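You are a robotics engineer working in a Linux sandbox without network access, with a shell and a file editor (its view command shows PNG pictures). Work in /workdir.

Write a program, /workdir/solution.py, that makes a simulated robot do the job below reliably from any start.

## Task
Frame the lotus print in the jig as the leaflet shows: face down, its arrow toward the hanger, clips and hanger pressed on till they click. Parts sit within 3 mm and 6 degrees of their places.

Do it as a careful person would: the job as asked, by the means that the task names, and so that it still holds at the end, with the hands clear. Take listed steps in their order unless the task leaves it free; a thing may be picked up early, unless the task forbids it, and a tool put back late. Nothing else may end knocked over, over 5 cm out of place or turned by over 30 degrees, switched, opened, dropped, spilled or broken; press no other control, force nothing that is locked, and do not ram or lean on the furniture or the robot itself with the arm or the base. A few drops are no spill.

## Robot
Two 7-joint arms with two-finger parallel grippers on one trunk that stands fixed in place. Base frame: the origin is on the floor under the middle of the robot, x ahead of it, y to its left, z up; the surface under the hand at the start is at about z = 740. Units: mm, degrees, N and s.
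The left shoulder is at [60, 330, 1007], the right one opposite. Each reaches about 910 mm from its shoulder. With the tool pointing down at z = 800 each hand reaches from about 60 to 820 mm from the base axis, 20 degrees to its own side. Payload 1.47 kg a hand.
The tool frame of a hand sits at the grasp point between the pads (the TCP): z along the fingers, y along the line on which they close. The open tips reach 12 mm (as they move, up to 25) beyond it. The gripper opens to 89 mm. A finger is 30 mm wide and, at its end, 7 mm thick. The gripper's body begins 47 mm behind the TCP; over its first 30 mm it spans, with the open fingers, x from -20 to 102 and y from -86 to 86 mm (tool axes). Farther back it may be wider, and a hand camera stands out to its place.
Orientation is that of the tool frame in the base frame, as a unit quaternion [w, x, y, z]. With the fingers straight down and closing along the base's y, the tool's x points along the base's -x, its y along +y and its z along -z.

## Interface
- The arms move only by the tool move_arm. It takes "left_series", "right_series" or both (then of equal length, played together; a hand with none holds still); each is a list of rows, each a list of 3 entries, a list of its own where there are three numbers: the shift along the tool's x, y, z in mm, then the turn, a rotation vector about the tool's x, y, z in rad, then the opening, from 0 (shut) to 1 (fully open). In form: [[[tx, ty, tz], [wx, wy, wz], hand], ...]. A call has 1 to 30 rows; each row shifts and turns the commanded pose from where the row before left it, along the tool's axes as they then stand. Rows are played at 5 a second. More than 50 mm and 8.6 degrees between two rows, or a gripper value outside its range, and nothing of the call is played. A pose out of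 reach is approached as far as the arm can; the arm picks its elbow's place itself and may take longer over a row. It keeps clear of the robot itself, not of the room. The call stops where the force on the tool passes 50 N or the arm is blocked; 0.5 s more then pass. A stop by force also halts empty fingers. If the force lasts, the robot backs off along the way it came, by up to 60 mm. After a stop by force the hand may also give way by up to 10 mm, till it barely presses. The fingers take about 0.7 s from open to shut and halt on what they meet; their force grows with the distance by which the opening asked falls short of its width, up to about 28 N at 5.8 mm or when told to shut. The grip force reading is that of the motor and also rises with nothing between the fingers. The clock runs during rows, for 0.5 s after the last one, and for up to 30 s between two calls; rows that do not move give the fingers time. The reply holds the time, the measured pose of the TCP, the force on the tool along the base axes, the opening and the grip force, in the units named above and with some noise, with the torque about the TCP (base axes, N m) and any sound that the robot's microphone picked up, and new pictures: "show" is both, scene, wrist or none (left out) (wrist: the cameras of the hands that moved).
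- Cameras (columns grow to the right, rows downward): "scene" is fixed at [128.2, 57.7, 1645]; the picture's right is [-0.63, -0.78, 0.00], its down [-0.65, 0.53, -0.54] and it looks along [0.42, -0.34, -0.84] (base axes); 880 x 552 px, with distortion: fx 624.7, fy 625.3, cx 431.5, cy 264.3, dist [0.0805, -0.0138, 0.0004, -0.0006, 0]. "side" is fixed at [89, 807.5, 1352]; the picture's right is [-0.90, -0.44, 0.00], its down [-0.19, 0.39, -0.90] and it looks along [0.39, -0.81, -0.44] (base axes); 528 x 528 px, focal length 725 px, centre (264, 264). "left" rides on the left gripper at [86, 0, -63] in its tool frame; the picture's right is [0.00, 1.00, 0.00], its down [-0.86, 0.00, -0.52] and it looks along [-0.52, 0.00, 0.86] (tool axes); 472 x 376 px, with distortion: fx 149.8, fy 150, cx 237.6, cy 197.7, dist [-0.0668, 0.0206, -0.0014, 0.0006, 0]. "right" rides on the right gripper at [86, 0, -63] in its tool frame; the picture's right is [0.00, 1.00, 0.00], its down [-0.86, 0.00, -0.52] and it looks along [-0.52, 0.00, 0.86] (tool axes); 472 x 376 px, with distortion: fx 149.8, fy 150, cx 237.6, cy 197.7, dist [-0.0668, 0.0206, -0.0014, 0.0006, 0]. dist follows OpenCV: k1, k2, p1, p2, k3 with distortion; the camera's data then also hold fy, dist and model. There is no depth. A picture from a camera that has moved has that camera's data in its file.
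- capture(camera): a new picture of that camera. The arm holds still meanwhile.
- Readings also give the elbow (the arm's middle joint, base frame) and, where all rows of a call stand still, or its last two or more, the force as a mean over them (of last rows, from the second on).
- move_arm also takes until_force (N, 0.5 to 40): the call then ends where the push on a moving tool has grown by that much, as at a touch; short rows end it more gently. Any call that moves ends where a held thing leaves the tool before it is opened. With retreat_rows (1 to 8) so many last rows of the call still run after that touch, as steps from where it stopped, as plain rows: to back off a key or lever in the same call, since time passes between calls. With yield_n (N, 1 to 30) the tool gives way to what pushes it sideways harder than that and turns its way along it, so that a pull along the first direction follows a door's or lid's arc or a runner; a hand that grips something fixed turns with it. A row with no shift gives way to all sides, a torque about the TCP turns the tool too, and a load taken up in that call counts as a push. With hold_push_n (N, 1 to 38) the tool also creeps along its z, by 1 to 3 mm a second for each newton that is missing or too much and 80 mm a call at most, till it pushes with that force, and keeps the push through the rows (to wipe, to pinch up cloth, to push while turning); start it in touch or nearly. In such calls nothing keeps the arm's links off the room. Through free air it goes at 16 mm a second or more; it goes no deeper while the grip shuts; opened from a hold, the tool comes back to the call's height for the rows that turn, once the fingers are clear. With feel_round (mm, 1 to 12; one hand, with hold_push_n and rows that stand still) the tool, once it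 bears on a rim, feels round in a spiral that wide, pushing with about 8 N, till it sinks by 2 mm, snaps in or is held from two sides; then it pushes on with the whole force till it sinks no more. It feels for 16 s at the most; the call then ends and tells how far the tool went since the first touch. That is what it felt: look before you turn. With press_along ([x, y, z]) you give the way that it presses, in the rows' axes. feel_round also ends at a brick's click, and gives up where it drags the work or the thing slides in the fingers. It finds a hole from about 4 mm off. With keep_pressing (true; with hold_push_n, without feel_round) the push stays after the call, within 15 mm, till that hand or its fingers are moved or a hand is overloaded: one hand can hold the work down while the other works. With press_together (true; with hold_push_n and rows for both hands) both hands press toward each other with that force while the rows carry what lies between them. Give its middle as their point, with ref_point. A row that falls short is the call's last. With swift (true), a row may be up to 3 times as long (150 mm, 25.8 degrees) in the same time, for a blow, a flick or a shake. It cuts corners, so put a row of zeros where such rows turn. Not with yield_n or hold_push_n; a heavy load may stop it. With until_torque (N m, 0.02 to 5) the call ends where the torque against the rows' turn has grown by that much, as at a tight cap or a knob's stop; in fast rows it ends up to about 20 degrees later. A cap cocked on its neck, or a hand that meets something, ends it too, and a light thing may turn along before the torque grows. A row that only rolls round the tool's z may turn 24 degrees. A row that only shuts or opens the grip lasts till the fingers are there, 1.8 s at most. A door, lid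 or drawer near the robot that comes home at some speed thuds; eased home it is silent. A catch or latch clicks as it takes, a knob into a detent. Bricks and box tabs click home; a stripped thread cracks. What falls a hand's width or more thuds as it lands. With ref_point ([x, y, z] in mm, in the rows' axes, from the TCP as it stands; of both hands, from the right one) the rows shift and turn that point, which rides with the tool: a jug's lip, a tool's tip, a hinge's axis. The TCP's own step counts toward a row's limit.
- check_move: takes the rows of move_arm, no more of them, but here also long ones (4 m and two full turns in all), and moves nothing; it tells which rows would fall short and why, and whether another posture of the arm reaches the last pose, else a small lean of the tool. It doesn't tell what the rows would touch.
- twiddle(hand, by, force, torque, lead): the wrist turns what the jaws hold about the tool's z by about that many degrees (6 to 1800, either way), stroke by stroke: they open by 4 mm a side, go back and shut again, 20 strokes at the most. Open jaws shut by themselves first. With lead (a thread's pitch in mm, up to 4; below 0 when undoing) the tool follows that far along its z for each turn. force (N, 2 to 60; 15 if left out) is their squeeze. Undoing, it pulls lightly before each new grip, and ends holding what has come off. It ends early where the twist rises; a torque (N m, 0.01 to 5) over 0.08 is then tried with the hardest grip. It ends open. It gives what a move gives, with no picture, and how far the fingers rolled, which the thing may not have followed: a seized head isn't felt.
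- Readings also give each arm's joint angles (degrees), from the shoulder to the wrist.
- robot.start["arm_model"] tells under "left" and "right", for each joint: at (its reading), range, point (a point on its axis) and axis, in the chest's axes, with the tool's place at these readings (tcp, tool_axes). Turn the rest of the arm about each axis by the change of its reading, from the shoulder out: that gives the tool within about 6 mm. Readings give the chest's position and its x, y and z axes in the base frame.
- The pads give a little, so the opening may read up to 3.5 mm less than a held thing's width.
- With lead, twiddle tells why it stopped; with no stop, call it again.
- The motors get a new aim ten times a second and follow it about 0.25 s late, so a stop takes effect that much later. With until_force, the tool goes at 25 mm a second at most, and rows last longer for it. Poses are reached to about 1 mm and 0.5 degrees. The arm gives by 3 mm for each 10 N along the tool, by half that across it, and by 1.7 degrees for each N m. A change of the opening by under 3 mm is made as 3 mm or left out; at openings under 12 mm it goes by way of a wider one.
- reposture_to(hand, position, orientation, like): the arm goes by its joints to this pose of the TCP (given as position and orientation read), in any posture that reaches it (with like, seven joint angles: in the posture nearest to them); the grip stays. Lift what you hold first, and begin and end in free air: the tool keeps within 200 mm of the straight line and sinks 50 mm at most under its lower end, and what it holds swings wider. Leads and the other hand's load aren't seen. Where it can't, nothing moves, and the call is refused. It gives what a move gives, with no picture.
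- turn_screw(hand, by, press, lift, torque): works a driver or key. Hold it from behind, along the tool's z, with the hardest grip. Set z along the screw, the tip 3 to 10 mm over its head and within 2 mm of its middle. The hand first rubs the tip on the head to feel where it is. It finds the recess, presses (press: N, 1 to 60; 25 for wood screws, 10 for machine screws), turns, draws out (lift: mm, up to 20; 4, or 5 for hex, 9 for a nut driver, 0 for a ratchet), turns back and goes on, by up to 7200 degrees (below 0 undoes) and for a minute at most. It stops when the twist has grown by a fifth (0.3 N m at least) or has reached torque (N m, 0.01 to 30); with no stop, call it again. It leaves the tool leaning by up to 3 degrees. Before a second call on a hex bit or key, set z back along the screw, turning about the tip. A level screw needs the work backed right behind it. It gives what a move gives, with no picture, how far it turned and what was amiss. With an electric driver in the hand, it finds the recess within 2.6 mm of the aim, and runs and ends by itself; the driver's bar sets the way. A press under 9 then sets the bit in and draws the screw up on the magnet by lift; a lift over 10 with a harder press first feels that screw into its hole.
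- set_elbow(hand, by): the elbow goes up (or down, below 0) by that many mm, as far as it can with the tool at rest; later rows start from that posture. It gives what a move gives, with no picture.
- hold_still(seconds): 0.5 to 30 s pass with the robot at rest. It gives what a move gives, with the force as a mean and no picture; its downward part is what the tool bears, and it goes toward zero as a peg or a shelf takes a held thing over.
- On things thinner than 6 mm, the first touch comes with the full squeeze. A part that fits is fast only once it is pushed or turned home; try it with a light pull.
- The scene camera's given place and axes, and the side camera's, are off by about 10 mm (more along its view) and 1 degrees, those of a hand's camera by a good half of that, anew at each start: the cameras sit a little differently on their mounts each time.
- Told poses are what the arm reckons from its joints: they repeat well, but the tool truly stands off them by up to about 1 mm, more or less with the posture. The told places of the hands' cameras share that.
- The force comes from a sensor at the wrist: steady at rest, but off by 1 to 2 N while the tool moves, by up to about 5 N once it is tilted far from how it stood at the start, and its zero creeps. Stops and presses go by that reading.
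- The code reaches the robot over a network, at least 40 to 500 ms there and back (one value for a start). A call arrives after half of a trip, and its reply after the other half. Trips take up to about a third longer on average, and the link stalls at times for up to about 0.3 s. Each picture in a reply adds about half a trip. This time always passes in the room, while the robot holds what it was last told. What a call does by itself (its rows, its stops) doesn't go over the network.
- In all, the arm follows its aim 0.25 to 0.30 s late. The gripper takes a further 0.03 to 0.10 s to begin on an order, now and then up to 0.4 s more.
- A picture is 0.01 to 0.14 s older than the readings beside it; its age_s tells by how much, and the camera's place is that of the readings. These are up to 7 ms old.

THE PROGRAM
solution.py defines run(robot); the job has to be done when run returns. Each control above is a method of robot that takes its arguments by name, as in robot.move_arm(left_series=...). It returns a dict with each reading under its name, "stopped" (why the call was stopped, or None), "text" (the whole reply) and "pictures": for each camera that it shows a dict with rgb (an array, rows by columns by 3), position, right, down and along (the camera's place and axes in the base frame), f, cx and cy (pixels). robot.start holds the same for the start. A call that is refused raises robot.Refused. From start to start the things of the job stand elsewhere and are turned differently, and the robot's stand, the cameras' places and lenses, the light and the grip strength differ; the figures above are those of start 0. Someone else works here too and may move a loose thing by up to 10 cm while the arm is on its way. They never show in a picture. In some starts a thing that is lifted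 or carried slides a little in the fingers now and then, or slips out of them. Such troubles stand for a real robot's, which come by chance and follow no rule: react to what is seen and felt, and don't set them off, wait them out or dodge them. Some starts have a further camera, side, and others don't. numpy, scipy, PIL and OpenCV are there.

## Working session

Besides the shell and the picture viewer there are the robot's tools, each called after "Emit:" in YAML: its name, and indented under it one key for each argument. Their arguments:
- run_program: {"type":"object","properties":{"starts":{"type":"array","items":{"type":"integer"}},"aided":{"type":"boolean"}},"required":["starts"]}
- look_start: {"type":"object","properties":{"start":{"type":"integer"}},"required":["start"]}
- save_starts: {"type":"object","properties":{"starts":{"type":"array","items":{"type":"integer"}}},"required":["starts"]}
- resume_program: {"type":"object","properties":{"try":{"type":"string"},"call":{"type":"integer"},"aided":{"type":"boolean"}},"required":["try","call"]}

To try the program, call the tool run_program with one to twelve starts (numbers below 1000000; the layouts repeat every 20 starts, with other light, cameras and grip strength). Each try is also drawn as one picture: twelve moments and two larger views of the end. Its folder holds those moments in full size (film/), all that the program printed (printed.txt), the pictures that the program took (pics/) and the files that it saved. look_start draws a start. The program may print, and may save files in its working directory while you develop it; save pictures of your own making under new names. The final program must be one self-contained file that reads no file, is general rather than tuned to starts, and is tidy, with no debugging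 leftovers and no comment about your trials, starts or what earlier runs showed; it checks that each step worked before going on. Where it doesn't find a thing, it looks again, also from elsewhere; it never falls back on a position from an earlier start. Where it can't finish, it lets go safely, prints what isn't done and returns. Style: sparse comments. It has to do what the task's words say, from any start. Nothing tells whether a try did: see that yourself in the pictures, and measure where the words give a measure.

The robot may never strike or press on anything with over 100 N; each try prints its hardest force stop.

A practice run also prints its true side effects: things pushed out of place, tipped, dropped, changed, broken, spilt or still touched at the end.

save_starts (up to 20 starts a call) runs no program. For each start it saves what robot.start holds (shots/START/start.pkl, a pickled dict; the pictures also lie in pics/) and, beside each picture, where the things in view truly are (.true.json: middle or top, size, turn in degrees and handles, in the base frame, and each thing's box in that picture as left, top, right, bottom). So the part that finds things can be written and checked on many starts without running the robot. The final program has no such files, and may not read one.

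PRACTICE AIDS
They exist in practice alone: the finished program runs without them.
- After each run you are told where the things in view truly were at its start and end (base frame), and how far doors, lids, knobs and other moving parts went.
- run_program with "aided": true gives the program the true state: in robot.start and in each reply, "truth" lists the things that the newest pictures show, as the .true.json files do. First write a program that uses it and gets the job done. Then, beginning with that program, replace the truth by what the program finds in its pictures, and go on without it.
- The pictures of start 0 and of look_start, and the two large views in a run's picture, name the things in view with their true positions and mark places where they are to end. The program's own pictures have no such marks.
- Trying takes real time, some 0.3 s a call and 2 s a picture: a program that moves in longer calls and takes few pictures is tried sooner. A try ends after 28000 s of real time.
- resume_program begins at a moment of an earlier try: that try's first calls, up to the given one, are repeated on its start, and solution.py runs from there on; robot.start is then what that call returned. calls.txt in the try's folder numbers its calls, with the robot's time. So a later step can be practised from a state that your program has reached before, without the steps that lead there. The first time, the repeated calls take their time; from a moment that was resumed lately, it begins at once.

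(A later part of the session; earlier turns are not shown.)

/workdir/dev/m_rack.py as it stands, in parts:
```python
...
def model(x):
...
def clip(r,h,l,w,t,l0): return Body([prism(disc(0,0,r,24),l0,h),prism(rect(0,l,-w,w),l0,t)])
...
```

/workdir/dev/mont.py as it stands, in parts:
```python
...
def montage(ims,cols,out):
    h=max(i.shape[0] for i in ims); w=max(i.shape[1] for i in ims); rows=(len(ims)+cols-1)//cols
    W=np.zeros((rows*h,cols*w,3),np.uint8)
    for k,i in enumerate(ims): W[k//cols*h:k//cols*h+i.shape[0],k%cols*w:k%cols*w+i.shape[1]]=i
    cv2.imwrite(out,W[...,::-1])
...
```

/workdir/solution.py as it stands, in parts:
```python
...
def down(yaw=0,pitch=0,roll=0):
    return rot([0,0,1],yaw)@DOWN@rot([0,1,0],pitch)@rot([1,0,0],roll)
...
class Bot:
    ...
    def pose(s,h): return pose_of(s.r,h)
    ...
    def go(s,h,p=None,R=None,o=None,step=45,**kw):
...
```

View /workdir/v/a.png

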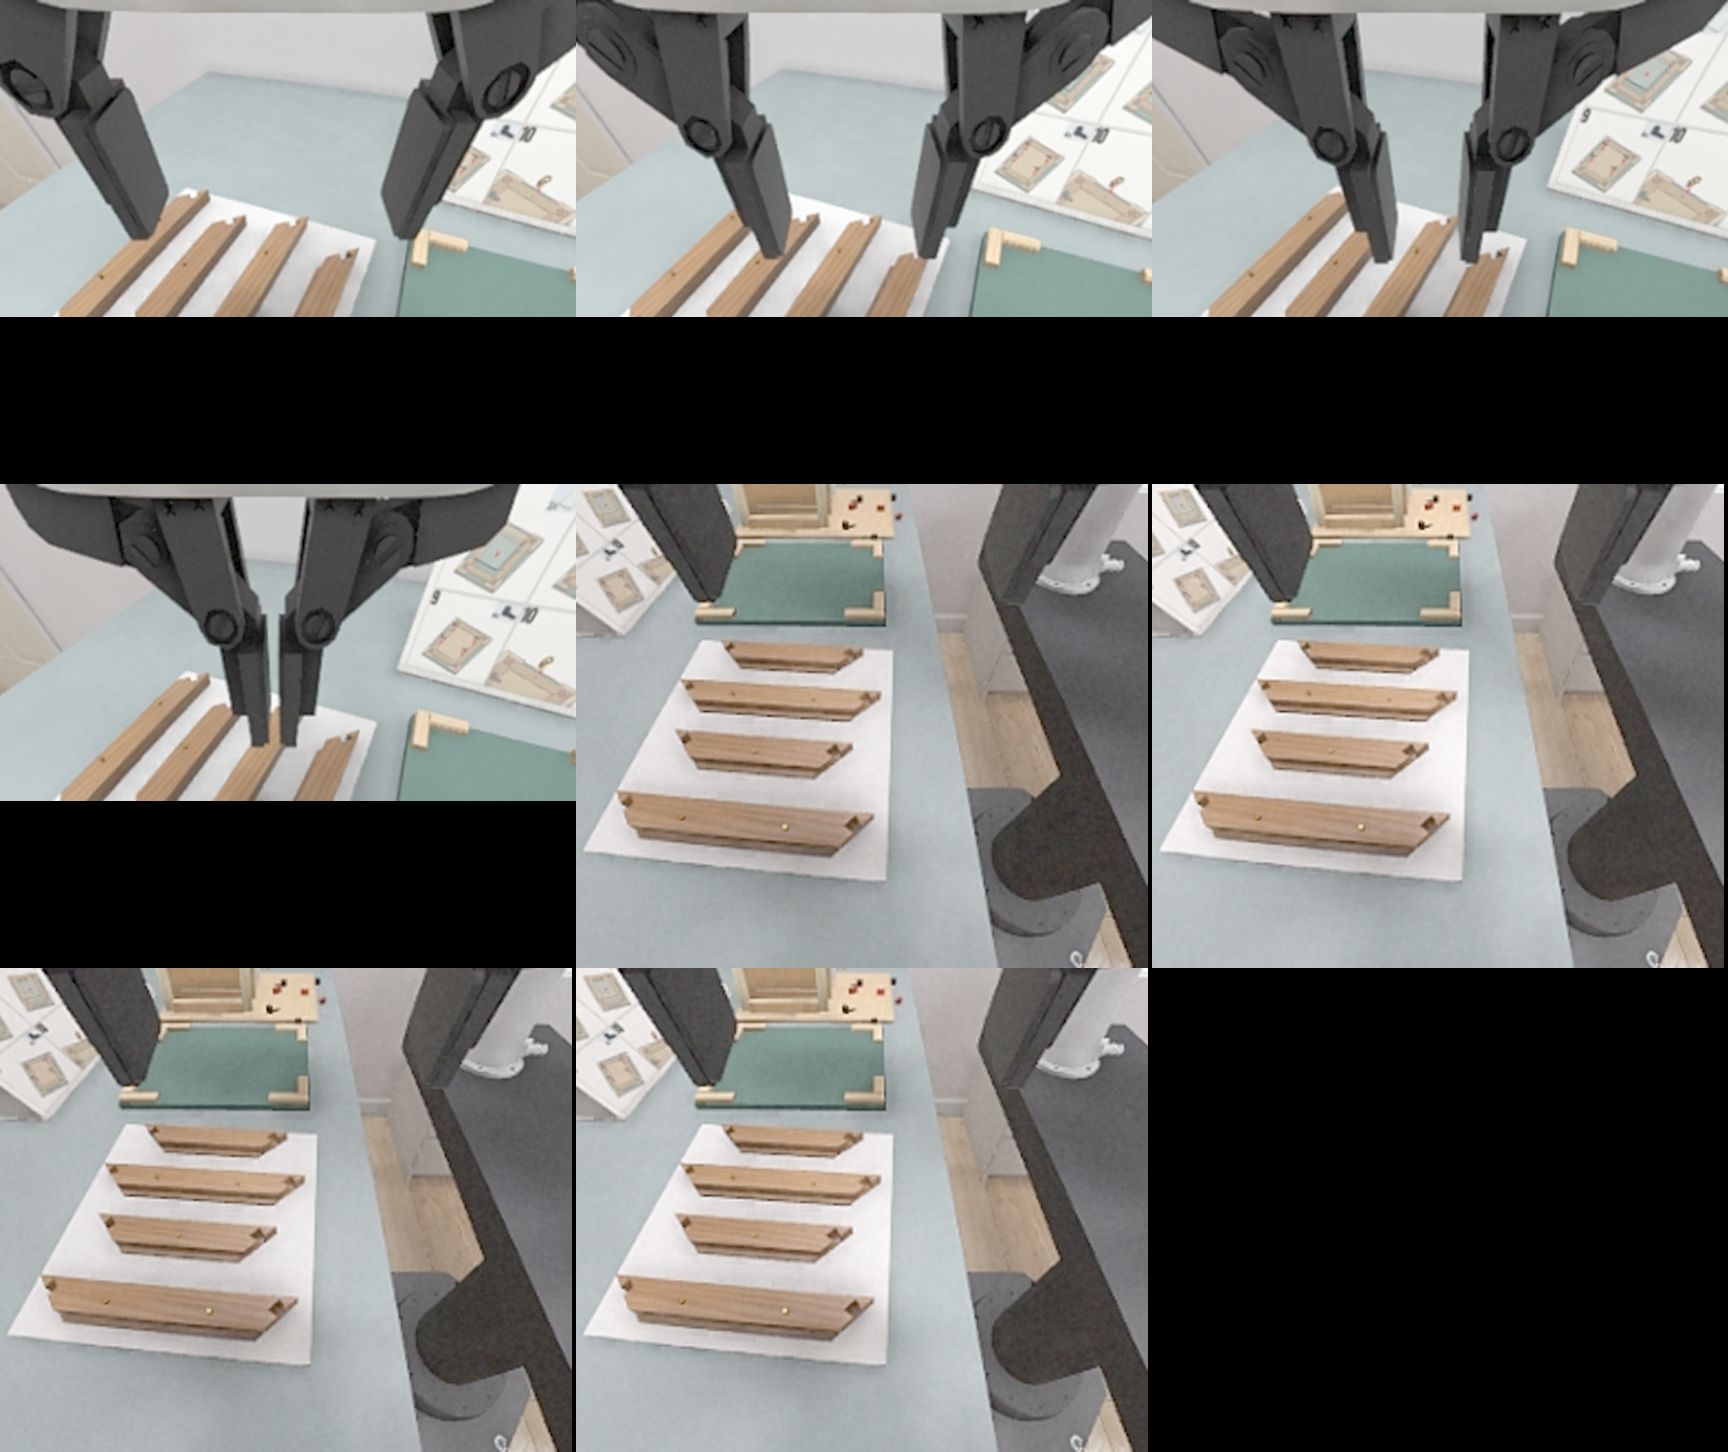

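View /workdir/v/b.png

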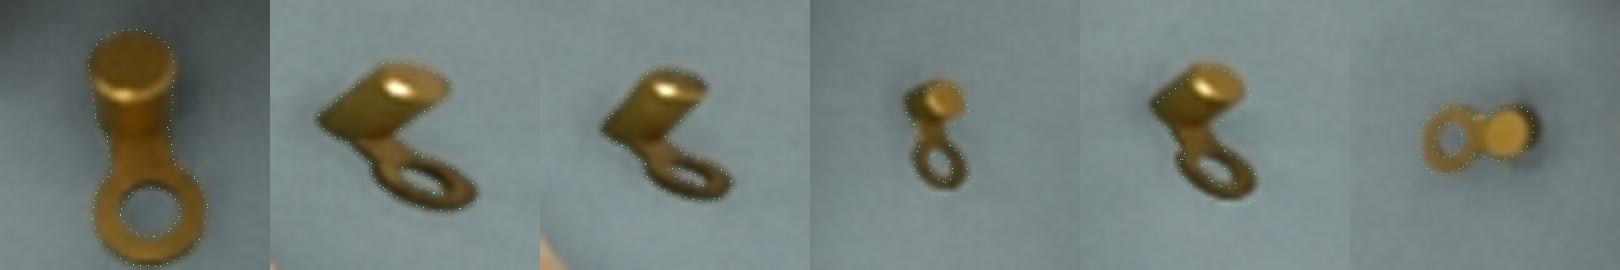

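```bash
cd /workdir
mkdir -p src; cat > src/p1_shapes.py <<'E'
"""Frames a print in a jig with the right arm and its hand camera."""
import itertools

import cv2
import numpy as np
from scipy.ndimage import gaussian_filter1d
from scipy.spatial.transform import Rotation

X, Y, Z = np.eye(3)
DOWN = np.diag([-1.0, 1.0, -1.0, 1.0])
SHOULDER = np.array([60.0, -330.0, 1007.0])
TABLE = 740.0
WIDE = 88.8


class Trouble(Exception):
    pass


# Poses are 4 x 4 matrices; angles are in degrees.

def unit(v):
    return np.asarray(v, float) / np.linalg.norm(v)


def shift(x=0.0, y=0.0, z=0.0):
    T = np.eye(4)
    T[:3, 3] = x, y, z
    return T


def turn(rotvec):
    T = np.eye(4)
    T[:3, :3] = cv2.Rodrigues(np.radians(np.asarray(rotvec, float)))[0]
    return T


def rotvec_of(T):
    return np.degrees(Rotation.from_matrix(T[:3, :3]).as_rotvec())


def inv(T):
    U = np.eye(4)
    U[:3, :3] = T[:3, :3].T
    U[:3, 3] = -T[:3, 3] @ T[:3, :3]
    return U


def apply(T, points):
    return np.asarray(points, float) @ T[:3, :3].T + T[:3, 3]


def flat(x, y, z, yaw=0.0):
    return shift(x, y, z) @ turn(Z * yaw)


def nudge(T, x):
    return T @ shift(*x[:3]) @ turn(x[3:6])


def wrap(angle, period=360.0):
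    return (angle + period / 2) % period - period / 2


def bearing(v):
    return np.degrees(np.arctan2(v[1], v[0]))


def yaw_of(T):
    return bearing(T[:, 0])


def tilt_of(T):
    return np.degrees(np.arccos(np.clip(T[2, 2], -1, 1)))


def apart(a, b):
    return np.linalg.norm(np.asarray(a)[:2] - np.asarray(b)[:2])


def hand(point, yaw, pitch=0.0, roll=0.0):
    """Tool pointing down. At yaw 180 the camera is on the far side; a positive pitch raises it."""
    return flat(*point, yaw) @ DOWN @ turn(Y * pitch) @ turn(X * roll)


def rect(x0, x1, y0, y1):
    return [(x0, y0), (x1, y0), (x1, y1), (x0, y1)]


def disc(x, y, radius, corners=20):
    a = np.arange(corners) * 2 * np.pi / corners
    return np.c_[x + radius * np.cos(a), y + radius * np.sin(a)]


def prism(polygon, low, high, along=2):
    ends = np.concatenate([np.c_[polygon, np.full(len(polygon), float(h))] for h in (low, high)])
    return ends[:, ([2, 0, 1], [0, 2, 1], [0, 1, 2])[along]]


def box(x0, x1, y0, y1, z0, z1):
    return prism(rect(x0, x1, y0, y1), z0, z1)


class Body:
    """A union of convex prisms. Its tint, if any, lets the edge search ignore its own shading."""

    def __init__(self, prisms, tint=None):
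        self.prisms, self.tint = prisms, tint
        self.corners = np.concatenate(prisms)
        edges, sides, normals, offsets, self.starts = [], [], [], [], []
        first = 0
        for V in prisms:
            n = len(V) // 2
            i = np.arange(n)
            j = (i + 1) % n
            cap = np.cross(V[1] - V[0], V[2] - V[1])
            N = np.r_[np.cross(V[j] - V[i], V[i + n] - V[i]), [cap, cap]]
            on = np.r_[V[:n], V[[0, n]]]
            N *= (np.sign(((on - V.mean(0)) * N).sum(1)) / np.linalg.norm(N, axis=1))[:, None]
            self.starts.append(len(normals))
            edges += list(first + np.r_[np.c_[i, j], np.c_[i + n, j + n], np.c_[j, j + n]])
            sides += list(len(normals) + np.r_[np.c_[i, i * 0 + n], np.c_[i, i * 0 + n + 1], np.c_[i, j]])
            normals += list(N)
            offsets += list((N * on).sum(1))
            first += 2 * n
        self.edges, self.sides, self.normals, self.offsets = map(np.array, (edges, sides, normals, offsets))

    def depth(self, T, rays):
        """Distance along each ray from the origin to the body at pose T; inf where it misses."""
        slope = rays @ T[:3, :3] @ self.normals.T
        with np.errstate(divide="ignore", invalid="ignore"):
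            t = (self.offsets - self.normals @ inv(T)[:3, 3]) / slope
        enter = np.maximum.reduceat(np.where(slope < 0, t, -np.inf), self.starts, 1)
        leave = np.minimum.reduceat(np.where(slope >= 0, t, np.inf), self.starts, 1)
        return np.where((enter < leave) & (leave > 0), enter, np.inf).min(1)

    def distance(self, T, points):
        """Lower bound of each point's distance from the body at pose T; negative inside."""
        heights = apply(inv(T), points) @ self.normals.T - self.offsets
        return np.maximum.reduceat(heights, self.starts, -1).min(-1)


def tip_reach(width):
    return np.sqrt(55 ** 2 - (width / 2 - 9) ** 2) - 29.9


def both_sides(prisms):
    return [V * (1, side, 1) for V in prisms for side in (1, -1)]


def pads(width):
    y, z = width / 2, tip_reach(width)
    face = [(-16, z - 42), (16, z - 42), (16, z - 6), (10, z), (-10, z), (-16, z - 6)]
    return Body(both_sides([prism(face, y, y + 6.5, 1), box(-13, 13, y + 6, y + 10, z - 42, z - 8)]))


def knuckles(width):
    y, z = width / 2, tip_reach(width)
    links = [(y, z - 38), (y + 17, z - 38), (y + 36, z - 56), (y + 36, z - 70), (48, -95), (8, -80)]
    return Body(both_sides([prism(links, -18, 18, 0)]) + [box(-21, 21, -46, 46, -80, -45)])


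# The jig's origin is on its floor, a bar's under the middle of its outer face, with y inward.
JIG_FLOOR, BAR_HEIGHT, BAR_WIDTH, LONG, SHORT = 12.0, 16.0, 28.0, 117.9, 92.5
JIG_BASE = Body([box(-136.9, 136.9, -111.5, 111.5, -JIG_FLOOR, 0)])
JIG_BLOCKS = Body(both_sides([V * (end, 1, 1) for end in (1, -1) for V in (
    prism([(93.5, 0), (108.5, 0), (108.5, 8), (96, 8), (93.5, 5.5)], 78.9, 133.9, 0),
    prism([(118.9, 0), (133.9, 0), (133.9, 8), (121.4, 8), (118.9, 5.5)], 53.5, 93.51, 1))]))


def bar_body(half):
    w, along, inward = BAR_WIDTH, unit([-1, 1]), unit([-1, -1])
    pocket = np.array([half - 14, 14])
    a, d = pocket - 4.1 * along, pocket + 4.1 * along
    b, c = pocket - 6.8 * along + 9.5 * inward, pocket + 6.8 * along + 9.5 * inward
    top = [[(half, 0), a, b, (b[0], 0)], [(b[0], 0), b, c, (c[0], w), (0, w), (0, 0)], [c, d, (half - w, w)]]
    lip = prism([(-half, 0), (half, 0), (half - 34, 34), (34 - half, 34)], 0, 4)
    return Body([lip] + [prism(p, 4, BAR_HEIGHT) * (end, 1, 1) for p in top for end in (1, -1)], (150, 100, 65))


BARS = {LONG: bar_body(LONG), SHORT: bar_body(SHORT)}
PIN = Body([prism(disc(0, 0, 2, 12), 0, 5)])
PIN_INSET, PIN_SPACING = 18.0, 45.0

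# The rack's origin is on its plate, a sheet's in the middle of the edge that it stands on.
PLATE_HEIGHT, SHEET_X, SHEET_HALF, SHEET_HEIGHT = 8.0, 60.3, 88.9, 127.0
SLOTS = {"mount": 90.0, "backing": 30.0, "pane": -30.0, "print": -90.0}
THICK = {"mount": 2.0, "backing": 4.0, "pane": 3.0, "print": 2.0}
PLATE = Body([box(-159, 159, -124, 124, -PLATE_HEIGHT, 0)])
RAILS = Body([box(SHEET_X - 70, SHEET_X + 70, y + side * (THICK[name] / 2 + 1), y + side * (THICK[name] / 2 + 9), 0, 21)
              for name, y in SLOTS.items() for side in (1, -1)])
SHEETS = {name: Body([box(-SHEET_HALF, SHEET_HALF, -t / 2, t / 2, 0, SHEET_HEIGHT)]) for name, t in THICK.items()}
SHEETS["mount"] = Body([box(x0, x1, -1, 1, z0, z1) for x0, x1, z0, z1 in (
    (-88.9, 88.9, 0, 18), (-88.9, 88.9, 109, 127), (-88.9, -70.9, 0, 127), (70.9, 88.9, 0, 127))])

# A small part's origin is in its middle or that of its hub; x runs along the key, tab or ring.
RING = [prism([disc(20, 0, r, 8)[k] for r, k in ((9.6, i - 1), (9.6, i), (5, i), (5, i - 1))], -7, -5) for i in range(8)]
PARTS = {
    "key": Body([prism([(0, -3.4), (9 * end, -6), (9 * end, 6), (0, 3.4)], -6, 6) for end in (1, -1)], (160, 50, 50)),
    "clip": Body([prism(disc(0, 0, 7, 16), -7, 7), box(0, 23.7, -4.3, 4.3, -7, -4.5)]),
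    "hanger": Body([prism(disc(0, 0, 7, 16), -7, 7), box(0, 14, -5, 5, -7, -5)] + RING, (150, 110, 30)),
}
HALF_HEIGHT = {"key": 6.0, "clip": 7.0, "hanger": 7.0}


E
cat > src/p2_vision.py <<'E'
TOLD_MOUNT = shift(86.1, 0, -63.6) @ turn(Y * -31.13) @ turn(Z * 90)


class View:
    """A picture of the hand camera. `lens` holds the mount and colour gain found for it."""

    def __init__(self, picture, width, lens):
        told = shift(*picture["position"])
        u, _, vt = np.linalg.svd(np.array([picture["right"], picture["down"], picture["along"]], float).T)
        told[:3, :3] = u @ vt
        self.tool, self.width, self.lens, self.rgb = told @ inv(TOLD_MOUNT), width, lens, picture["rgb"]
        self.K = np.array([[picture["f"], 0, picture["cx"]], [0, picture.get("fy", picture["f"]), picture["cy"]], [0, 0, 1]])
        self.dist = np.array(picture.get("dist", np.zeros(5)), float)
        self.pads, self.knuckles = pads(width), knuckles(width)

    @property
    def camera(self):
        return self.tool @ self.lens["mount"]

    @property
    def image(self):
        return self.rgb.astype(np.float32) * self.lens["gain"]

    def seen(self, T):
        return inv(self.camera) @ T

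    def gripper(self):
        T = inv(self.lens["mount"])
        return [(self.pads, T), (self.knuckles, T)]

    def pixels(self, local):
        z = np.maximum(local[..., 2], 1e-3)
        x, y = np.clip(local[..., 0] / z, -3, 3), np.clip(local[..., 1] / z, -3, 3)
        r2 = x * x + y * y
        k1, k2, p1, p2, k3 = self.dist
        g = 1 + r2 * (k1 + r2 * (k2 + r2 * k3))
        u = x * g + 2 * p1 * x * y + p2 * (r2 + 2 * x * x)
        v = y * g + 2 * p2 * x * y + p1 * (r2 + 2 * y * y)
        return np.stack([u * self.K[0, 0] + self.K[0, 2], v * self.K[1, 1] + self.K[1, 2]], -1)

    def project(self, points):
        return self.pixels(apply(inv(self.camera), points))

    def rays(self, uv):
        ideal = cv2.undistortPointsIter(np.asarray(uv, float).reshape(-1, 1, 2), self.K, self.dist, None, None, (1, 12, 0))
        rays = np.c_[ideal[:, 0], np.ones(len(ideal))]
        return rays / np.linalg.norm(rays, axis=1, keepdims=True)

    def inside(self, uv, margin=4):
        h, w = self.rgb.shape[:2]
        return (uv[..., 0] > margin) & (uv[..., 0] < w - 1 - margin) & (uv[..., 1] > margin) & (uv[..., 1] < h - 1 - margin)

    def blind(self, margin=4):
        """The pixels that the gripper may cover."""
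        mask = np.zeros(self.rgb.shape[:2], np.uint8)
        for body, T in self.gripper():
            for V in body.prisms:
                cv2.fillConvexPoly(mask, cv2.convexHull(self.pixels(apply(T, V)).round().astype(np.int32)), 1)
        return cv2.dilate(mask, np.ones((2 * margin + 1,) * 2)) > 0

    def sample(self, layer, points, scene=()):
        """Values of a picture layer at a grid of base points; nan where these are out of sight."""
        local = apply(inv(self.camera), points)
        uv = self.pixels(local).astype(np.float32)
        layer = np.where(self.blind().reshape(layer.shape[:2] + (1,) * (layer.ndim - 2)), np.nan, layer)
        values = cv2.remap(layer.astype(np.float32), uv[..., 0], uv[..., 1], cv2.INTER_LINEAR)
        shown = self.inside(uv, 1) & (local[..., 2] > 10)
        reach = np.linalg.norm(local, axis=-1)
        for body, T in scene:
            if shown.any():
                shown[shown] = body.depth(self.seen(T), local[shown] / reach[shown, None]) > reach[shown]
        values[~shown] = np.nan
        return values

    def outline(self, body, T, others, spacing, creases=False):
        """Visible silhouette points of a body at camera-frame pose T, with pixels and outward normals."""
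        facing = (body.normals @ inv(T)[:3, 3] > body.offsets)[body.sides]
        edges = body.edges[facing.any(1) if creases else facing[:, 0] != facing[:, 1]]
        corners = apply(T, body.corners)
        edges = edges[(corners[edges, 2] > 5).all(1)]
        a, b = corners[edges[:, 0]], corners[edges[:, 1]]
        lengths = np.linalg.norm(b - a, axis=1) * self.K[0, 0] / np.linalg.norm(a + b, axis=1) * 2
        ends = np.r_[0, np.cumsum(lengths)]
        at = np.arange(spacing / 2, ends[-1], spacing)
        k = np.searchsorted(ends, at) - 1
        points = a[k] + (b - a)[k] * ((at - ends[k]) / lengths[k])[:, None]
        uv = self.pixels(points)
        tangent = self.pixels(points + (b - a)[k] * 1e-3) - uv
        keep = self.inside(uv) & (np.linalg.norm(tangent, axis=1) > 1e-9)
        points, uv, tangent = points[keep], uv[keep], tangent[keep]
        if not len(points):
            return points, uv, tangent
        normals = tangent[:, ::-1] * (1, -1) / np.linalg.norm(tangent, axis=1, keepdims=True)
        reach = np.linalg.norm(points, axis=1)
        if creases:
            keep = body.depth(T, points / reach[:, None]) > reach - 0.7
        else:
            ahead, behind = (np.isfinite(body.depth(T, self.rays(uv + s * normals))) for s in (0.5, -0.5))
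            normals[ahead] *= -1
            keep = ahead != behind
        points, uv, normals, reach = points[keep], uv[keep], normals[keep], reach[keep]
        keep = np.ones(len(points), bool)
        for s in (2, -2) if len(points) else ():
            rays = self.rays(uv + s * normals)
            for other, U in others:
                keep &= other.depth(U, rays) > reach - 1.5
        return apply(inv(T), points[keep]), uv[keep], normals[keep]


def find_edges(image, uv, normals, radius, tint=None):
    """Offset along each normal to the strongest nearby edge, and that edge's strength."""
    steps = np.arange(-radius - 2, radius + 2.01, 0.25)
    profile = 0
    for side in (-0.8, 0, 0.8):
        at = (uv + side * normals[:, ::-1] * (-1, 1))[:, None] + normals[:, None] * steps[:, None]
        profile += cv2.remap(image, *at.astype(np.float32).transpose(2, 0, 1), cv2.INTER_CUBIC, borderMode=cv2.BORDER_REPLICATE) / 3
    if tint is not None:
        profile = 2 * (profile - 0.9 * (profile @ unit(tint))[..., None] * unit(tint))
    slope = 4 * np.linalg.norm(gaussian_filter1d(profile, 2.0, axis=1, order=1), axis=2)
    peaks = np.where((slope >= np.roll(slope, 1, 1)) & (slope > np.roll(slope, -1, 1)) & (abs(steps) <= radius), slope, 0)
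    i, k = np.arange(len(uv)), (peaks * np.exp(-0.5 * (steps / radius) ** 2)).argmax(1).clip(1, len(steps) - 2)
    before, at, after = slope[i, k - 1], slope[i, k], slope[i, k + 1]
    return steps[k] + 0.125 * (before - after) / np.minimum(before - 2 * at + after, -1e-6), peaks[i, k]


def fit(views, model, sigma, scene=(), radii=(3, 2, 1.5, 1.2), spacing=2.5, start=None, gripper=True):
    """Moves parameters x, from zero, till the bodies model(x, view) (camera frame) lie on the pictures' edges.

    Returns x and, for each body, the share of its outline that lies on an edge and the number of points tried.
    """
    sigma = np.asarray(sigma, float)
    x = np.zeros(len(sigma)) if start is None else np.array(start, float)
    images = [view.image for view in views]
    for radius in radii:
        matches, tried = [], 0
        for view, image in zip(views, images):
            bodies = model(x, view)
            fixed = [(body, view.seen(T)) for body, T in scene] + (view.gripper() if gripper else [])
            counts = np.zeros(len(bodies))
            for i, (body, T) in enumerate(bodies):
                points, uv, normals = view.outline(body, T, bodies[:i] + bodies[i + 1:] + fixed, spacing)
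                counts[i] = len(points)
                if len(points):
                    offset, strength = find_edges(image, uv, normals, radius, body.tint)
                    ok = strength > 3
                    matches.append((view, i, points[ok], (uv + offset[:, None] * normals)[ok], normals[ok]))
            tried = tried + counts
        if not matches:
            return x, np.zeros(len(tried)), tried

        def misfit(x):
            placed = {id(view): model(x, view) for view in views}
            return np.concatenate([((view.pixels(apply(placed[id(view)][i][1], points)) - uv) * normals).sum(1)
                                   for view, i, points, uv, normals in matches])

        r = misfit(x)
        J = np.array([(misfit(x + d) - r) / 0.01 for d in np.eye(len(x)) * 0.01]).T
        step = np.zeros(len(x))
        for scale in (radius, radius / 2) + (max(0.3, radius / 5),) * 6:
            weight = 1 / (1 + ((r + J @ step) / scale) ** 2) / 0.5 ** 2
            step = -np.linalg.solve(J.T * weight @ J + np.diag(sigma ** -2), J.T * weight @ r + x / sigma ** 2)
        x = x + step
    owner = np.concatenate([np.full(len(m[2]), m[1]) for m in matches])
    return x, np.bincount(owner, abs(r + J @ step) < 0.7, len(tried)) / np.maximum(tried, 1), tried


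def fit_pose(views, bodies, T, sigma, scene=(), **options):
    """Refines the common base pose T of some bodies; sigma is the prior spread in their own axes."""
    x, share, tried = fit(views, lambda x, view: [(body, view.seen(nudge(T, x))) for body in bodies], sigma, scene, **options)
    return nudge(T, x), share @ tried / max(tried.sum(), 1), tried.sum()


def chroma(image):
    """Log ratios red to green and green to blue, and the log brightness."""
    r, g, b = np.log(cv2.GaussianBlur(image, (0, 0), 0.6) + 6).transpose(2, 0, 1)
    return r - g, g - b, (r + g + b) / 3


def grid(frame, x_range, y_range, step):
    x, y = np.meshgrid(np.arange(*x_range, step), np.arange(*y_range, step), indexing="ij")
    return apply(frame, np.stack([x, y, 0 * x], -1))


def pooled(layers, unseen=0.0):
    layers = np.array(layers)
    count = np.isfinite(layers).sum(0)
    return np.where(count > 0, np.nansum(layers, 0) / np.maximum(count, 1), unseen).astype(np.float32)


def match_outline(layer, points, polygon, yaws, rim=8.0):
    """Best flat pose, for each yaw, of a polygon on a top-view layer (1 on the thing, 0 off it), best first."""
    step = np.linalg.norm(points[1, 0] - points[0, 0])
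    reach = int((np.linalg.norm(polygon, axis=1).max() + rim) / step) + 2
    found = []
    for yaw in yaws:
        corners = apply(turn(Z * yaw), np.c_[polygon, np.zeros(len(polygon))])[:, 1::-1] / step + reach
        shape = cv2.fillConvexPoly(np.zeros((2 * reach + 1,) * 2, np.float32), (corners * 16).astype(np.int32), 1, shift=4)
        around = cv2.dilate(shape, cv2.getStructuringElement(cv2.MORPH_ELLIPSE, (2 * int(rim / step) + 1,) * 2)) - shape
        score = cv2.filter2D(layer, -1, shape / shape.sum() - 0.5 * around / around.sum(), borderType=cv2.BORDER_CONSTANT)
        at = np.unravel_index(score.argmax(), score.shape)
        found.append((float(score[at]), flat(*points[at], yaw)))
    return sorted(found, key=lambda item: -item[0])


E
cat > dev/lib.py <<'E'
import glob,pickle,sys,time,json,os
for _f in sorted(glob.glob('/workdir/src/p*.py')): exec(compile(open(_f).read(),_f,'exec'))
from mont import montage,crop
np.set_printoptions(suppress=True,linewidth=170,precision=2)
def overlay(v,items,box=None,s=4,col=(0,255,255),cam=False,gamma=1,creases=False,others=()):
    items=items if cam else [(b,v.seen(T)) for b,T in items]
    oth=[(b,v.seen(T)) for b,T in others]
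    pts=[v.outline(b,T,items[:i]+items[i+1:]+oth,1.2,creases)[1] for i,(b,T) in enumerate(items)]
    pts=np.concatenate(pts) if pts else np.zeros((0,2))
    x0,y0,x1,y1=box if box is not None else (0,0,472,376)
    x0=min(max(x0,0),460);y0=min(max(y0,0),366); x1=max(x1,x0+5); y1=max(y1,y0+5)
    im=cv2.resize((255*(v.image.clip(0,255)/255.)**gamma).astype(np.uint8)[y0:y1,x0:x1],None,fx=s,fy=s,interpolation=cv2.INTER_CUBIC)
    for a,b in (pts-[x0,y0]+0.5)*s-0.5:
        if 0<=b<im.shape[0]-1 and 0<=a<im.shape[1]-1: im[int(round(b)),int(round(a))]=col
    return np.ascontiguousarray(im[::-1,::-1])
def around(v,p,r):
    a,b=v.project(np.array(p,float)).astype(int); return (a-r,b-r,a+r,b+r)
def label(im,t,y=12):
    im=np.ascontiguousarray(im); cv2.putText(im,str(t),(2,y),0,0.45,(255,255,0),1); return im
E
cat > dev/m_f.py <<'E'
from lib import *
S=pickle.load(open('/workdir/runs/004_start1/shots.pkl','rb')); K=np.array([-3.0,-7.2,3.8,-0.42,-0.17,0.1])
lens={'mount':nudge(TOLD_MOUNT,K),'gain':np.ones(3,np.float32)}
E=[]
for s in S:
    if s['cam']=='right':
        v=View(s,s['reading']['right_grip_width'],lens); w,x,y,z=s['reading']['right_orientation']; T=shift(*s['reading']['right_position']); T[:3,:3]=Rotation.from_quat([x,y,z,w]).as_matrix(); D=inv(T)@v.tool; E.append(np.r_[D[:3,3],rotvec_of(D)])
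print(np.median(E,0),np.std(E,0))
V=[View(s,s['reading']['right_grip_width'],lens) for s in S if s['tag']=='fing'][:7]
def mk(g,width):
    a,c,b,t,e,t2,h2,dy,dz=g
    y,z=width/2+dy,tip_reach(width)+dz
    face=[(-a,z-42),(a,z-42),(a,z-c),(b,z),(-b,z),(-a,z-c)]
    return Body(both_sides([prism(face,y,y+t,1),box(-e,e,y+6,y+t2,z-42,z-h2)]))
from scipy.optimize import least_squares
g=np.array([16,6,10,6.5,13,10,8,0,0.])
def score(g,show=False):
    out=[]
    for v in V:
        T=inv(lens['mount']); p,uv,n=v.outline(mk(g,v.width),T,[(v.knuckles,T)],1.0); o,s=find_edges(v.image,uv,n,2.5); out.append(np.minimum(abs(o),1.5)**2)
    return np.concatenate(out).mean()
from scipy.optimize import minimize
print(score(g))
g0=g.copy(); f=lambda x:score(np.r_[x[:4],13,x[4:]])+0.002*(x[-1]**2)
x0=np.r_[g[:4],g[5:]]
o=minimize(f,x0,method='Nelder-Mead',options=dict(initial_simplex=np.r_[[x0],x0+np.eye(8)*1.0],maxfev=500)); print(o.x,o.fun); g=np.r_[o.x[:4],13,o.x[4:]]
T=inv(lens['mount'])
montage([overlay(v,[(mk(g,v.width),T),(v.knuckles,T)],(96,215,396,376),3,cam=True,gamma=.55) for v in (V[0],V[2],V[4],V[5])],2,'/workdir/v/a.png')
E
cd dev; time python3 m_f.py
```

```text
[ 0.04 -0.21 -0.13 -0.02 -0.01  0.05] [0.45 0.26 0.24 0.07 0.06 0.07]
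1.0784982352114374
[15.82  5.21  9.85  7.52 10.28  8.7   0.5  -0.38] 0.8578746443410928
real	0m14.380s
user	0m12.565s
sys	0m1.912s
```

View /workdir/v/a.png

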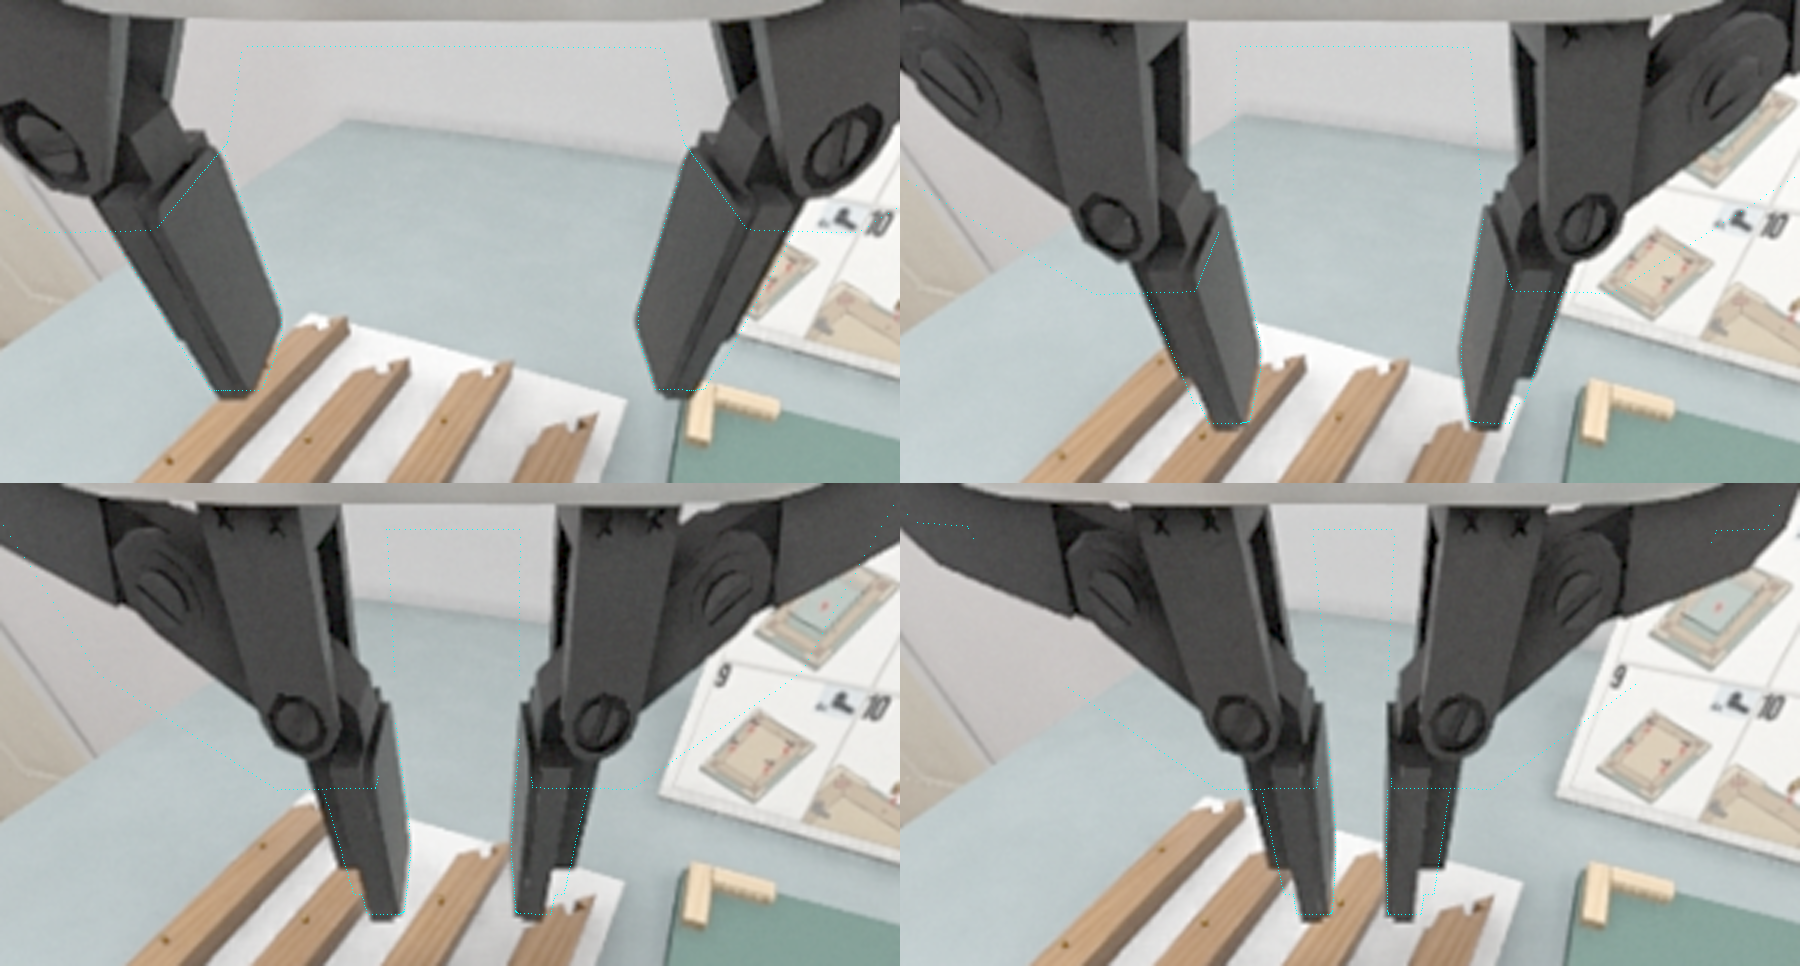

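```bash
cd /workdir; cat > src/p3_arm.py <<'E'
def wire_points(prisms, spacing):
    body = Body(prisms)
    a, b = body.corners[body.edges.T]
    return np.concatenate([np.linspace(p, q, int(np.linalg.norm(q - p) / spacing) + 2) for p, q in zip(a, b)])


def finger_points(width):
    y, z = width / 2, tip_reach(width)
    layers = [(y, z), (y + 3.5, z), (y + 7, z), (y, z - 6), (y + 7, z - 6), (y + 11, z - 14), (y, z - 16), (y + 11, z - 24)]
    return np.array([(x, side * y, z) for y, z in layers for side in (1, -1) for x in np.linspace(-15.5, 15.5, 9)])


HOUSING = wire_points([box(-21, 21, -46, 46, -78, -47), box(-38, 38, -48, 48, -150, -76), box(68, 104, -18, 18, -85, -46),
                       prism(disc(0, 0, 62, 8), -260, -150)], 9)


def housing_points(width):
    y, z = width / 2, tip_reach(width)
    links = [(y + 11, z - 30), (y + 18, z - 40), (y + 26, z - 47), (y + 34, z - 54), (y + 42, z - 62), (y + 42, z - 75)]
    return np.r_[HOUSING, [(x, side * y, z) for y, z in links for side in (1, -1) for x in (-18, -6, 6, 18)]]


class Relief:
    """Height map of a scene, for checking how far things stay above it."""
    CORNER, SIZE = np.array([100.0, -1100.0]), (900, 1600)

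    def __init__(self, scene, table):
        self.maps = {0: np.full(self.SIZE, table, np.float32)}
        prisms = [apply(T, V) for body, T in scene for V in body.prisms]
        for V in sorted(prisms, key=lambda V: V[:, 2].max()):
            hull = cv2.convexHull((V[:, :2] - self.CORNER)[:, ::-1].round().astype(np.int32))
            cv2.fillConvexPoly(self.maps[0], hull, float(max(V[:, 2].max(), table)))

    def height(self, points, margin=0):
        if margin not in self.maps:
            self.maps[margin] = cv2.dilate(self.maps[0], cv2.getStructuringElement(cv2.MORPH_ELLIPSE, (2 * margin + 1,) * 2))
        i, j = np.moveaxis((np.asarray(points)[..., :2] - self.CORNER + 0.5).astype(int), -1, 0)
        return self.maps[margin][i.clip(0, self.SIZE[0] - 1), j.clip(0, self.SIZE[1] - 1)]

    def gap(self, poses, points, margin):
        """For each pose, the least height of its points over whatever lies within a margin of them."""
        poses = np.asarray(poses)
        placed = points @ np.swapaxes(poses[..., :3, :3], -1, -2) + poses[..., None, :3, 3]
        return (placed[..., 2] - self.height(placed, margin)).min(-1)

    def hand_gap(self, poses, width, margin=8, load=None):
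        points = np.r_[finger_points(width), housing_points(width)]
        return self.gap(poses, points if load is None else np.r_[points, load], margin)


def heading(T):
    return bearing(T[:3, 3] - SHOULDER)


def yaw_and_lean(T):
    """Splits a tool pose into a yaw and a tilt (a rotation vector in tool axes)."""
    axis = np.cross(-Z, T[:3, 2])
    lean = axis / max(np.linalg.norm(axis), 1e-9) * (180 - tilt_of(T))
    upright = turn(-lean) @ T
    return bearing(-upright[:, 0]), lean @ upright[:3, :3]


def wrist_turn(T):
    """About what the last joint reads at this pose; it ends near 175 either way."""
    return wrap(180 + heading(T) - yaw_and_lean(T)[0])


def in_reach(T):
    wrist = apply(T, -330 * Z) - SHOULDER
    return abs(wrist_turn(T)) < 162 and 250 < np.linalg.norm(wrist) < 735


def reading_pose(reply, side):
    w, x, y, z = reply[side + "_orientation"]
    T = shift(*reply[side + "_position"])
    T[:3, :3] = Rotation.from_quat([x, y, z, w]).as_matrix()
    return T


def rows_for(start, poses, opening):
    steps = [inv(a) @ b for a, b in zip([start] + poses[:-1], poses)]
    return [[D[:3, 3].tolist(), np.radians(rotvec_of(D)).tolist(), opening] for D in steps]


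def line(start, end, step=45.0, degrees=8.0):
    D = inv(start) @ end
    n = int(max(np.linalg.norm(D[:3, 3]) / step, np.linalg.norm(rotvec_of(D)) / degrees)) + 1
    return [start @ shift(*D[:3, 3] * k / n) @ turn(rotvec_of(D) * k / n) for k in range(1, n + 1)]


class Arm:
    """The right arm. Every move is reckoned from the measured pose."""

    def __init__(self, robot):
        self.robot, self.asked, self.lens = robot, WIDE, {"mount": TOLD_MOUNT, "gain": np.ones(3, np.float32)}
        self.read(robot.start)

    def read(self, reply):
        self.reply, self.pose = reply, reading_pose(reply, "right")
        self.width, self.force = reply["right_grip_width"], np.array(reply["right_ft_force"])
        return reply

    def play(self, poses, settle=0, look=False, **options):
        poses = list(poses) or [self.pose]
        rows = rows_for(self.pose, poses + poses[-1:] * settle, float(np.clip(self.asked / WIDE, 0, 1)))
        for i in range(0, len(rows), 30):
            show = {"show": "wrist"} if look and i + 30 >= len(rows) else {}
            self.read(self.robot.move_arm(right_series=rows[i:i + 30], **show, **options))
            if self.reply["stopped"]:
                break
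        if look:
            shown = self.reply.get("pictures") or {}
            return View(shown["right"], self.width, self.lens) if "right" in shown else self.look()
        return self.reply["stopped"]

    def look(self):
        return View(self.robot.capture(camera="right")["pictures"]["right"], self.width, self.lens)

    def move(self, T, step=45.0, settle=1, **options):
        return self.play(line(self.pose, T, step), settle, **options)

    def rise(self, height, step=45.0, **options):
        return self.move(shift(z=height) @ self.pose, step, **options)

    def jaws(self, width, **options):
        self.asked = width
        return self.play([], 1, **options)

    def touch(self, T, force=2.0, step=1.5):
        """Goes slowly toward T till the push has grown by the force; tells whether it did."""
        step = max(step, np.linalg.norm((T - self.pose)[:3, 3]) / 29)
        return bool(self.play(line(self.pose, T, step), until_force=force))

    def route(self, T, height):
        """Poses up to a height, across and down to T, turning the wrist the way that it can go."""
        (yaw0, lean0), (yaw1, lean1) = yaw_and_lean(self.pose), yaw_and_lean(T)
        guess = 180 + heading(self.pose) - self.reply["right_joint angles"][6]
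        yaw0, yaw1 = guess + wrap(yaw0 - guess), 180 + heading(T) - wrist_turn(T)
        a, b = self.pose[:3, 3].copy(), T[:3, 3].copy()
        a[2], b[2] = max(a[2], height), max(b[2], height)
        n = int(max(np.linalg.norm(b - a) / 45, np.hypot(yaw1 - yaw0, np.linalg.norm(lean1 - lean0)) / 7.5)) + 1
        across = [hand(a + (b - a) * s, yaw0 + (yaw1 - yaw0) * s) @ turn(lean0 + (lean1 - lean0) * s) for s in np.linspace(0, 1, n + 1)]
        return (line(self.pose, across[0]) if a[2] > self.pose[2, 3] else []), across[1:], (line(across[-1], T) if b[2] > T[2, 3] else [])

    def travel(self, T, relief, load=None, width=None, settle=2, **options):
        """Goes to T at the lowest height that keeps the hand and its load (points in tool axes) clear."""
        widths = {self.width, self.width if width is None else width}
        for height in np.arange(min(self.pose[2, 3], T[2, 3]), 1200, 15):
            up, across, down = self.route(T, height)
            dense = [U for a, b in zip(([self.pose] + up)[-1:] + across, across) for U in line(a, b, 12)]
            if all(relief.hand_gap(dense, w, 8, load).min() > 8 for w in widths):
                break
        if width is not None and up and abs(width - self.asked) > 3:
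            self.play(up)
            up = []
        self.asked = self.asked if width is None else width
        result = self.play(up + across + down, settle, **options)
        if np.linalg.norm((self.pose - T)[:3, 3]) > 12:
            raise Trouble("the arm did not get where it should")
        return result

    def park_left(self):
        """Takes the left hand out of the way, above everything on the table."""
        start = reading_pose(self.reply, "left")
        up = shift(z=max(1050 - start[2, 3], 0)) @ start
        aside = shift(400 - up[0, 3], 480 - up[1, 3]) @ up
        self.read(self.robot.move_arm(left_series=rows_for(start, line(start, up) + line(up, aside), 1.0)[:30]))


def viewpoint(target, yaw, height, back=0.0, pitch=0.0):
    """Tool pose that has the camera a height over the target, and back from it on the camera's side."""
    T = hand((0, 0, 0), yaw, pitch)
    return shift(*(np.asarray(target) + apply(turn(Z * yaw), (-back, 0, height)) - (T @ TOLD_MOUNT)[:3, 3])) @ T


E
cat > build.py <<'E'
import sys,glob,re
mode=sys.argv[1] if len(sys.argv)>1 else 'dev'
src=''.join(open(f).read() for f in sorted(glob.glob('/workdir/src/p*.py')))
if mode=='final':
    src=''.join(l for l in src.splitlines(True) if not l.rstrip().endswith('#dbg')).rstrip()+'\n'
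else:
    src+='\n'+open('/workdir/dev/dbg.py').read()
    for f in sys.argv[2:]: src+='\n'+open(f).read()
compile(src,'solution.py','exec'); open('/workdir/solution.py','w').write(src); print(mode,len(src.splitlines()),'lines')
E
cat > dev/dbg.py <<'E'
import pickle, time, traceback, os
np.set_printoptions(suppress=True, linewidth=200, precision=2)
class D: tag=''; n=0; calls=0; f=None; t0=time.time(); robot=None; truth={}
def log(*a):
    if D.f is None: D.f=open('log.txt','w')
    print('[c%d p%d]'%(D.calls,D.n),*[round(float(v),2) if isinstance(v,(float,np.floating)) else v for v in a],file=D.f,flush=True)
def P(T): return '(%.1f %.1f %.1f y%.1f t%.1f)'%(*T[:3,3],yaw_of(T),tilt_of(T))
class Spy:
    def __init__(s,robot):
        s._r=robot; s.start=robot.start; s.Refused=robot.Refused; D.cf=open('moves.txt','w')
    def __getattr__(s,name):
        f=getattr(s._r,name)
        def g(**kw):
            t=time.time(); D.calls+=1; r=f(**kw)
            if 'right_position' in r:
                o={k:v for k,v in kw.items() if not k.endswith('series')}
                extra={k:v for k,v in r.items() if not k.startswith(('left','right','chest')) and k not in('text','pictures','truth','stopped','time_s')}
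                print(D.calls,name,len(kw.get('right_series',[])),o,'t',r['time_s'],r['right_position'],'w',r['right_grip_width'],r['right_finger_force'],'F',r['right_ft_force'],'J',np.round(r['right_joint angles']).astype(int),'STOP '+str(r['stopped']) if r['stopped'] else '',extra or '','%.1fs'%(time.time()-t),file=D.cf,flush=True)
            if r.get('truth'): D.truth=r['truth']
            return r
        return g
_vi=View.__init__
def _view_init(self,picture,width,lens):
    _vi(self,picture,width,lens); self.n=D.n
    os.makedirs('views',exist_ok=True); pickle.dump((dict(picture),width,D.tag,D.truth),open('views/%03d.pkl'%D.n,'wb')); D.n+=1
View.__init__=_view_init
E
cat > dev/collect.py <<'E'
def run(robot):
    tr=robot.start['truth']; arm=Arm(Spy(robot))
    get=lambda n:[t for t in tr if n in t['name']]
    j=get('jig')[0]; jig=flat(*j['centre'][:2],752,wrap(j['yaw']+90,180))
    m,p=np.array(get('mount')[0]['centre']),np.array(get('print')[0]['centre'])
    rack=flat(*(m+p)[:2]/2,748,bearing(m-p)-90)@shift(-SHEET_X,1.5)
    scene=[(JIG_BASE,jig),(JIG_BLOCKS,jig),(PLATE,rack),(RAILS,rack)]+[(Body([box(-92,92,-5,5,0,128)]),rack@shift(SHEET_X,y)) for y in SLOTS.values()]
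    scene+=[(Body([box(195+k*10,500,-260,260,0,17.3*(k+1)) for k in range(16)]),jig)]
    R=Relief(scene,762)
    arm.park_left()
    def see(tag,T,w=WIDE):
        D.tag=tag
        if not in_reach(T): log('skip',tag,P(T),wrist_turn(T)); return
        if R.hand_gap(T,w)<6: T=shift(z=6-R.hand_gap(T,w))@T; log('raised',tag)
        try: arm.travel(T,R,width=w,look=True)
        except Trouble: log('short',tag,P(T),P(arm.pose))
    see('over',hand((430,-250,1080),180,15))
    c=jig[:3,3]
    for yaw,h,back,pitch,w in((180,230,40,15,WIDE),(120,220,50,10,40),(65,170,50,-5,WIDE),(215,140,60,0,16),(270,160,40,0,WIDE),(320,200,20,25,WIDE)):
        see('jig',viewpoint(c,yaw,h,back,pitch),w)
    arm.travel(hand(c+[0,0,40],200),R,width=0); arm.touch(shift(z=-22)@arm.pose); arm.read(arm.robot.hold_still(seconds=.5)); log('touch',arm.pose[2,3],arm.width,arm.force); D.tag='touch'; arm.rise(10,look=True)
    for t,yaw,h,back in(((c[0],c[1]+290,750),200,330,70),((c[0]-20,c[1]+260,750),270,280,40)): see('bars',viewpoint(t,yaw,h,back,10))
    see('rack0',viewpoint(c+[0,-280,0],180,360,60,10))
    for y in (140,60,0,-60,-150): see('lane',viewpoint(apply(rack,(SHEET_X,y,0)),180+yaw_of(rack),235,20,10))
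    see('arrow',viewpoint(apply(rack,(30,-150,0)),100,230,50,5))
    for y,yaw in((-110,50),(0,30),(110,290)): see('front',viewpoint(apply(rack,(-120,y,0)),yaw,200,50,5))
    for t in get('key')+get('clip'):
        if t['tilt']==0 and np.random.RandomState(int(t['centre'][0])).rand()<0.6: continue
        best=[]
        for yaw in range(0,360,20):
            for pitch in(0,15):
                T=viewpoint(t['centre'],yaw,115,45,pitch)
                if not in_reach(T): continue
                up=max(8-R.hand_gap(T,WIDE),0); T=shift(z=up)@T; o=(T@TOLD_MOUNT)[:3,3]; d=np.array(t['centre'])-o
                if min(b.depth(shift(*-o)@U,unit(d)[None])[0] for b,U in scene[3:8])<np.linalg.norm(d): continue
                best.append((up+0.05*abs(wrist_turn(T))+pitch*.2,yaw,T))
        if not best: continue
        a=min(best,key=lambda b:b[0]); b=min(best,key=lambda b:b[0]+0.7*abs(abs(wrap(b[1]-a[1]))-80))
        for q in(a,b): see('close %s %s'%(t['name'].split()[-1],t['centre']),q[2])
    arm.rise(100); log('real',time.time()-D.t0)
E
python3 build.py dev dev/collect.py
```

```text
dev 652 lines
```

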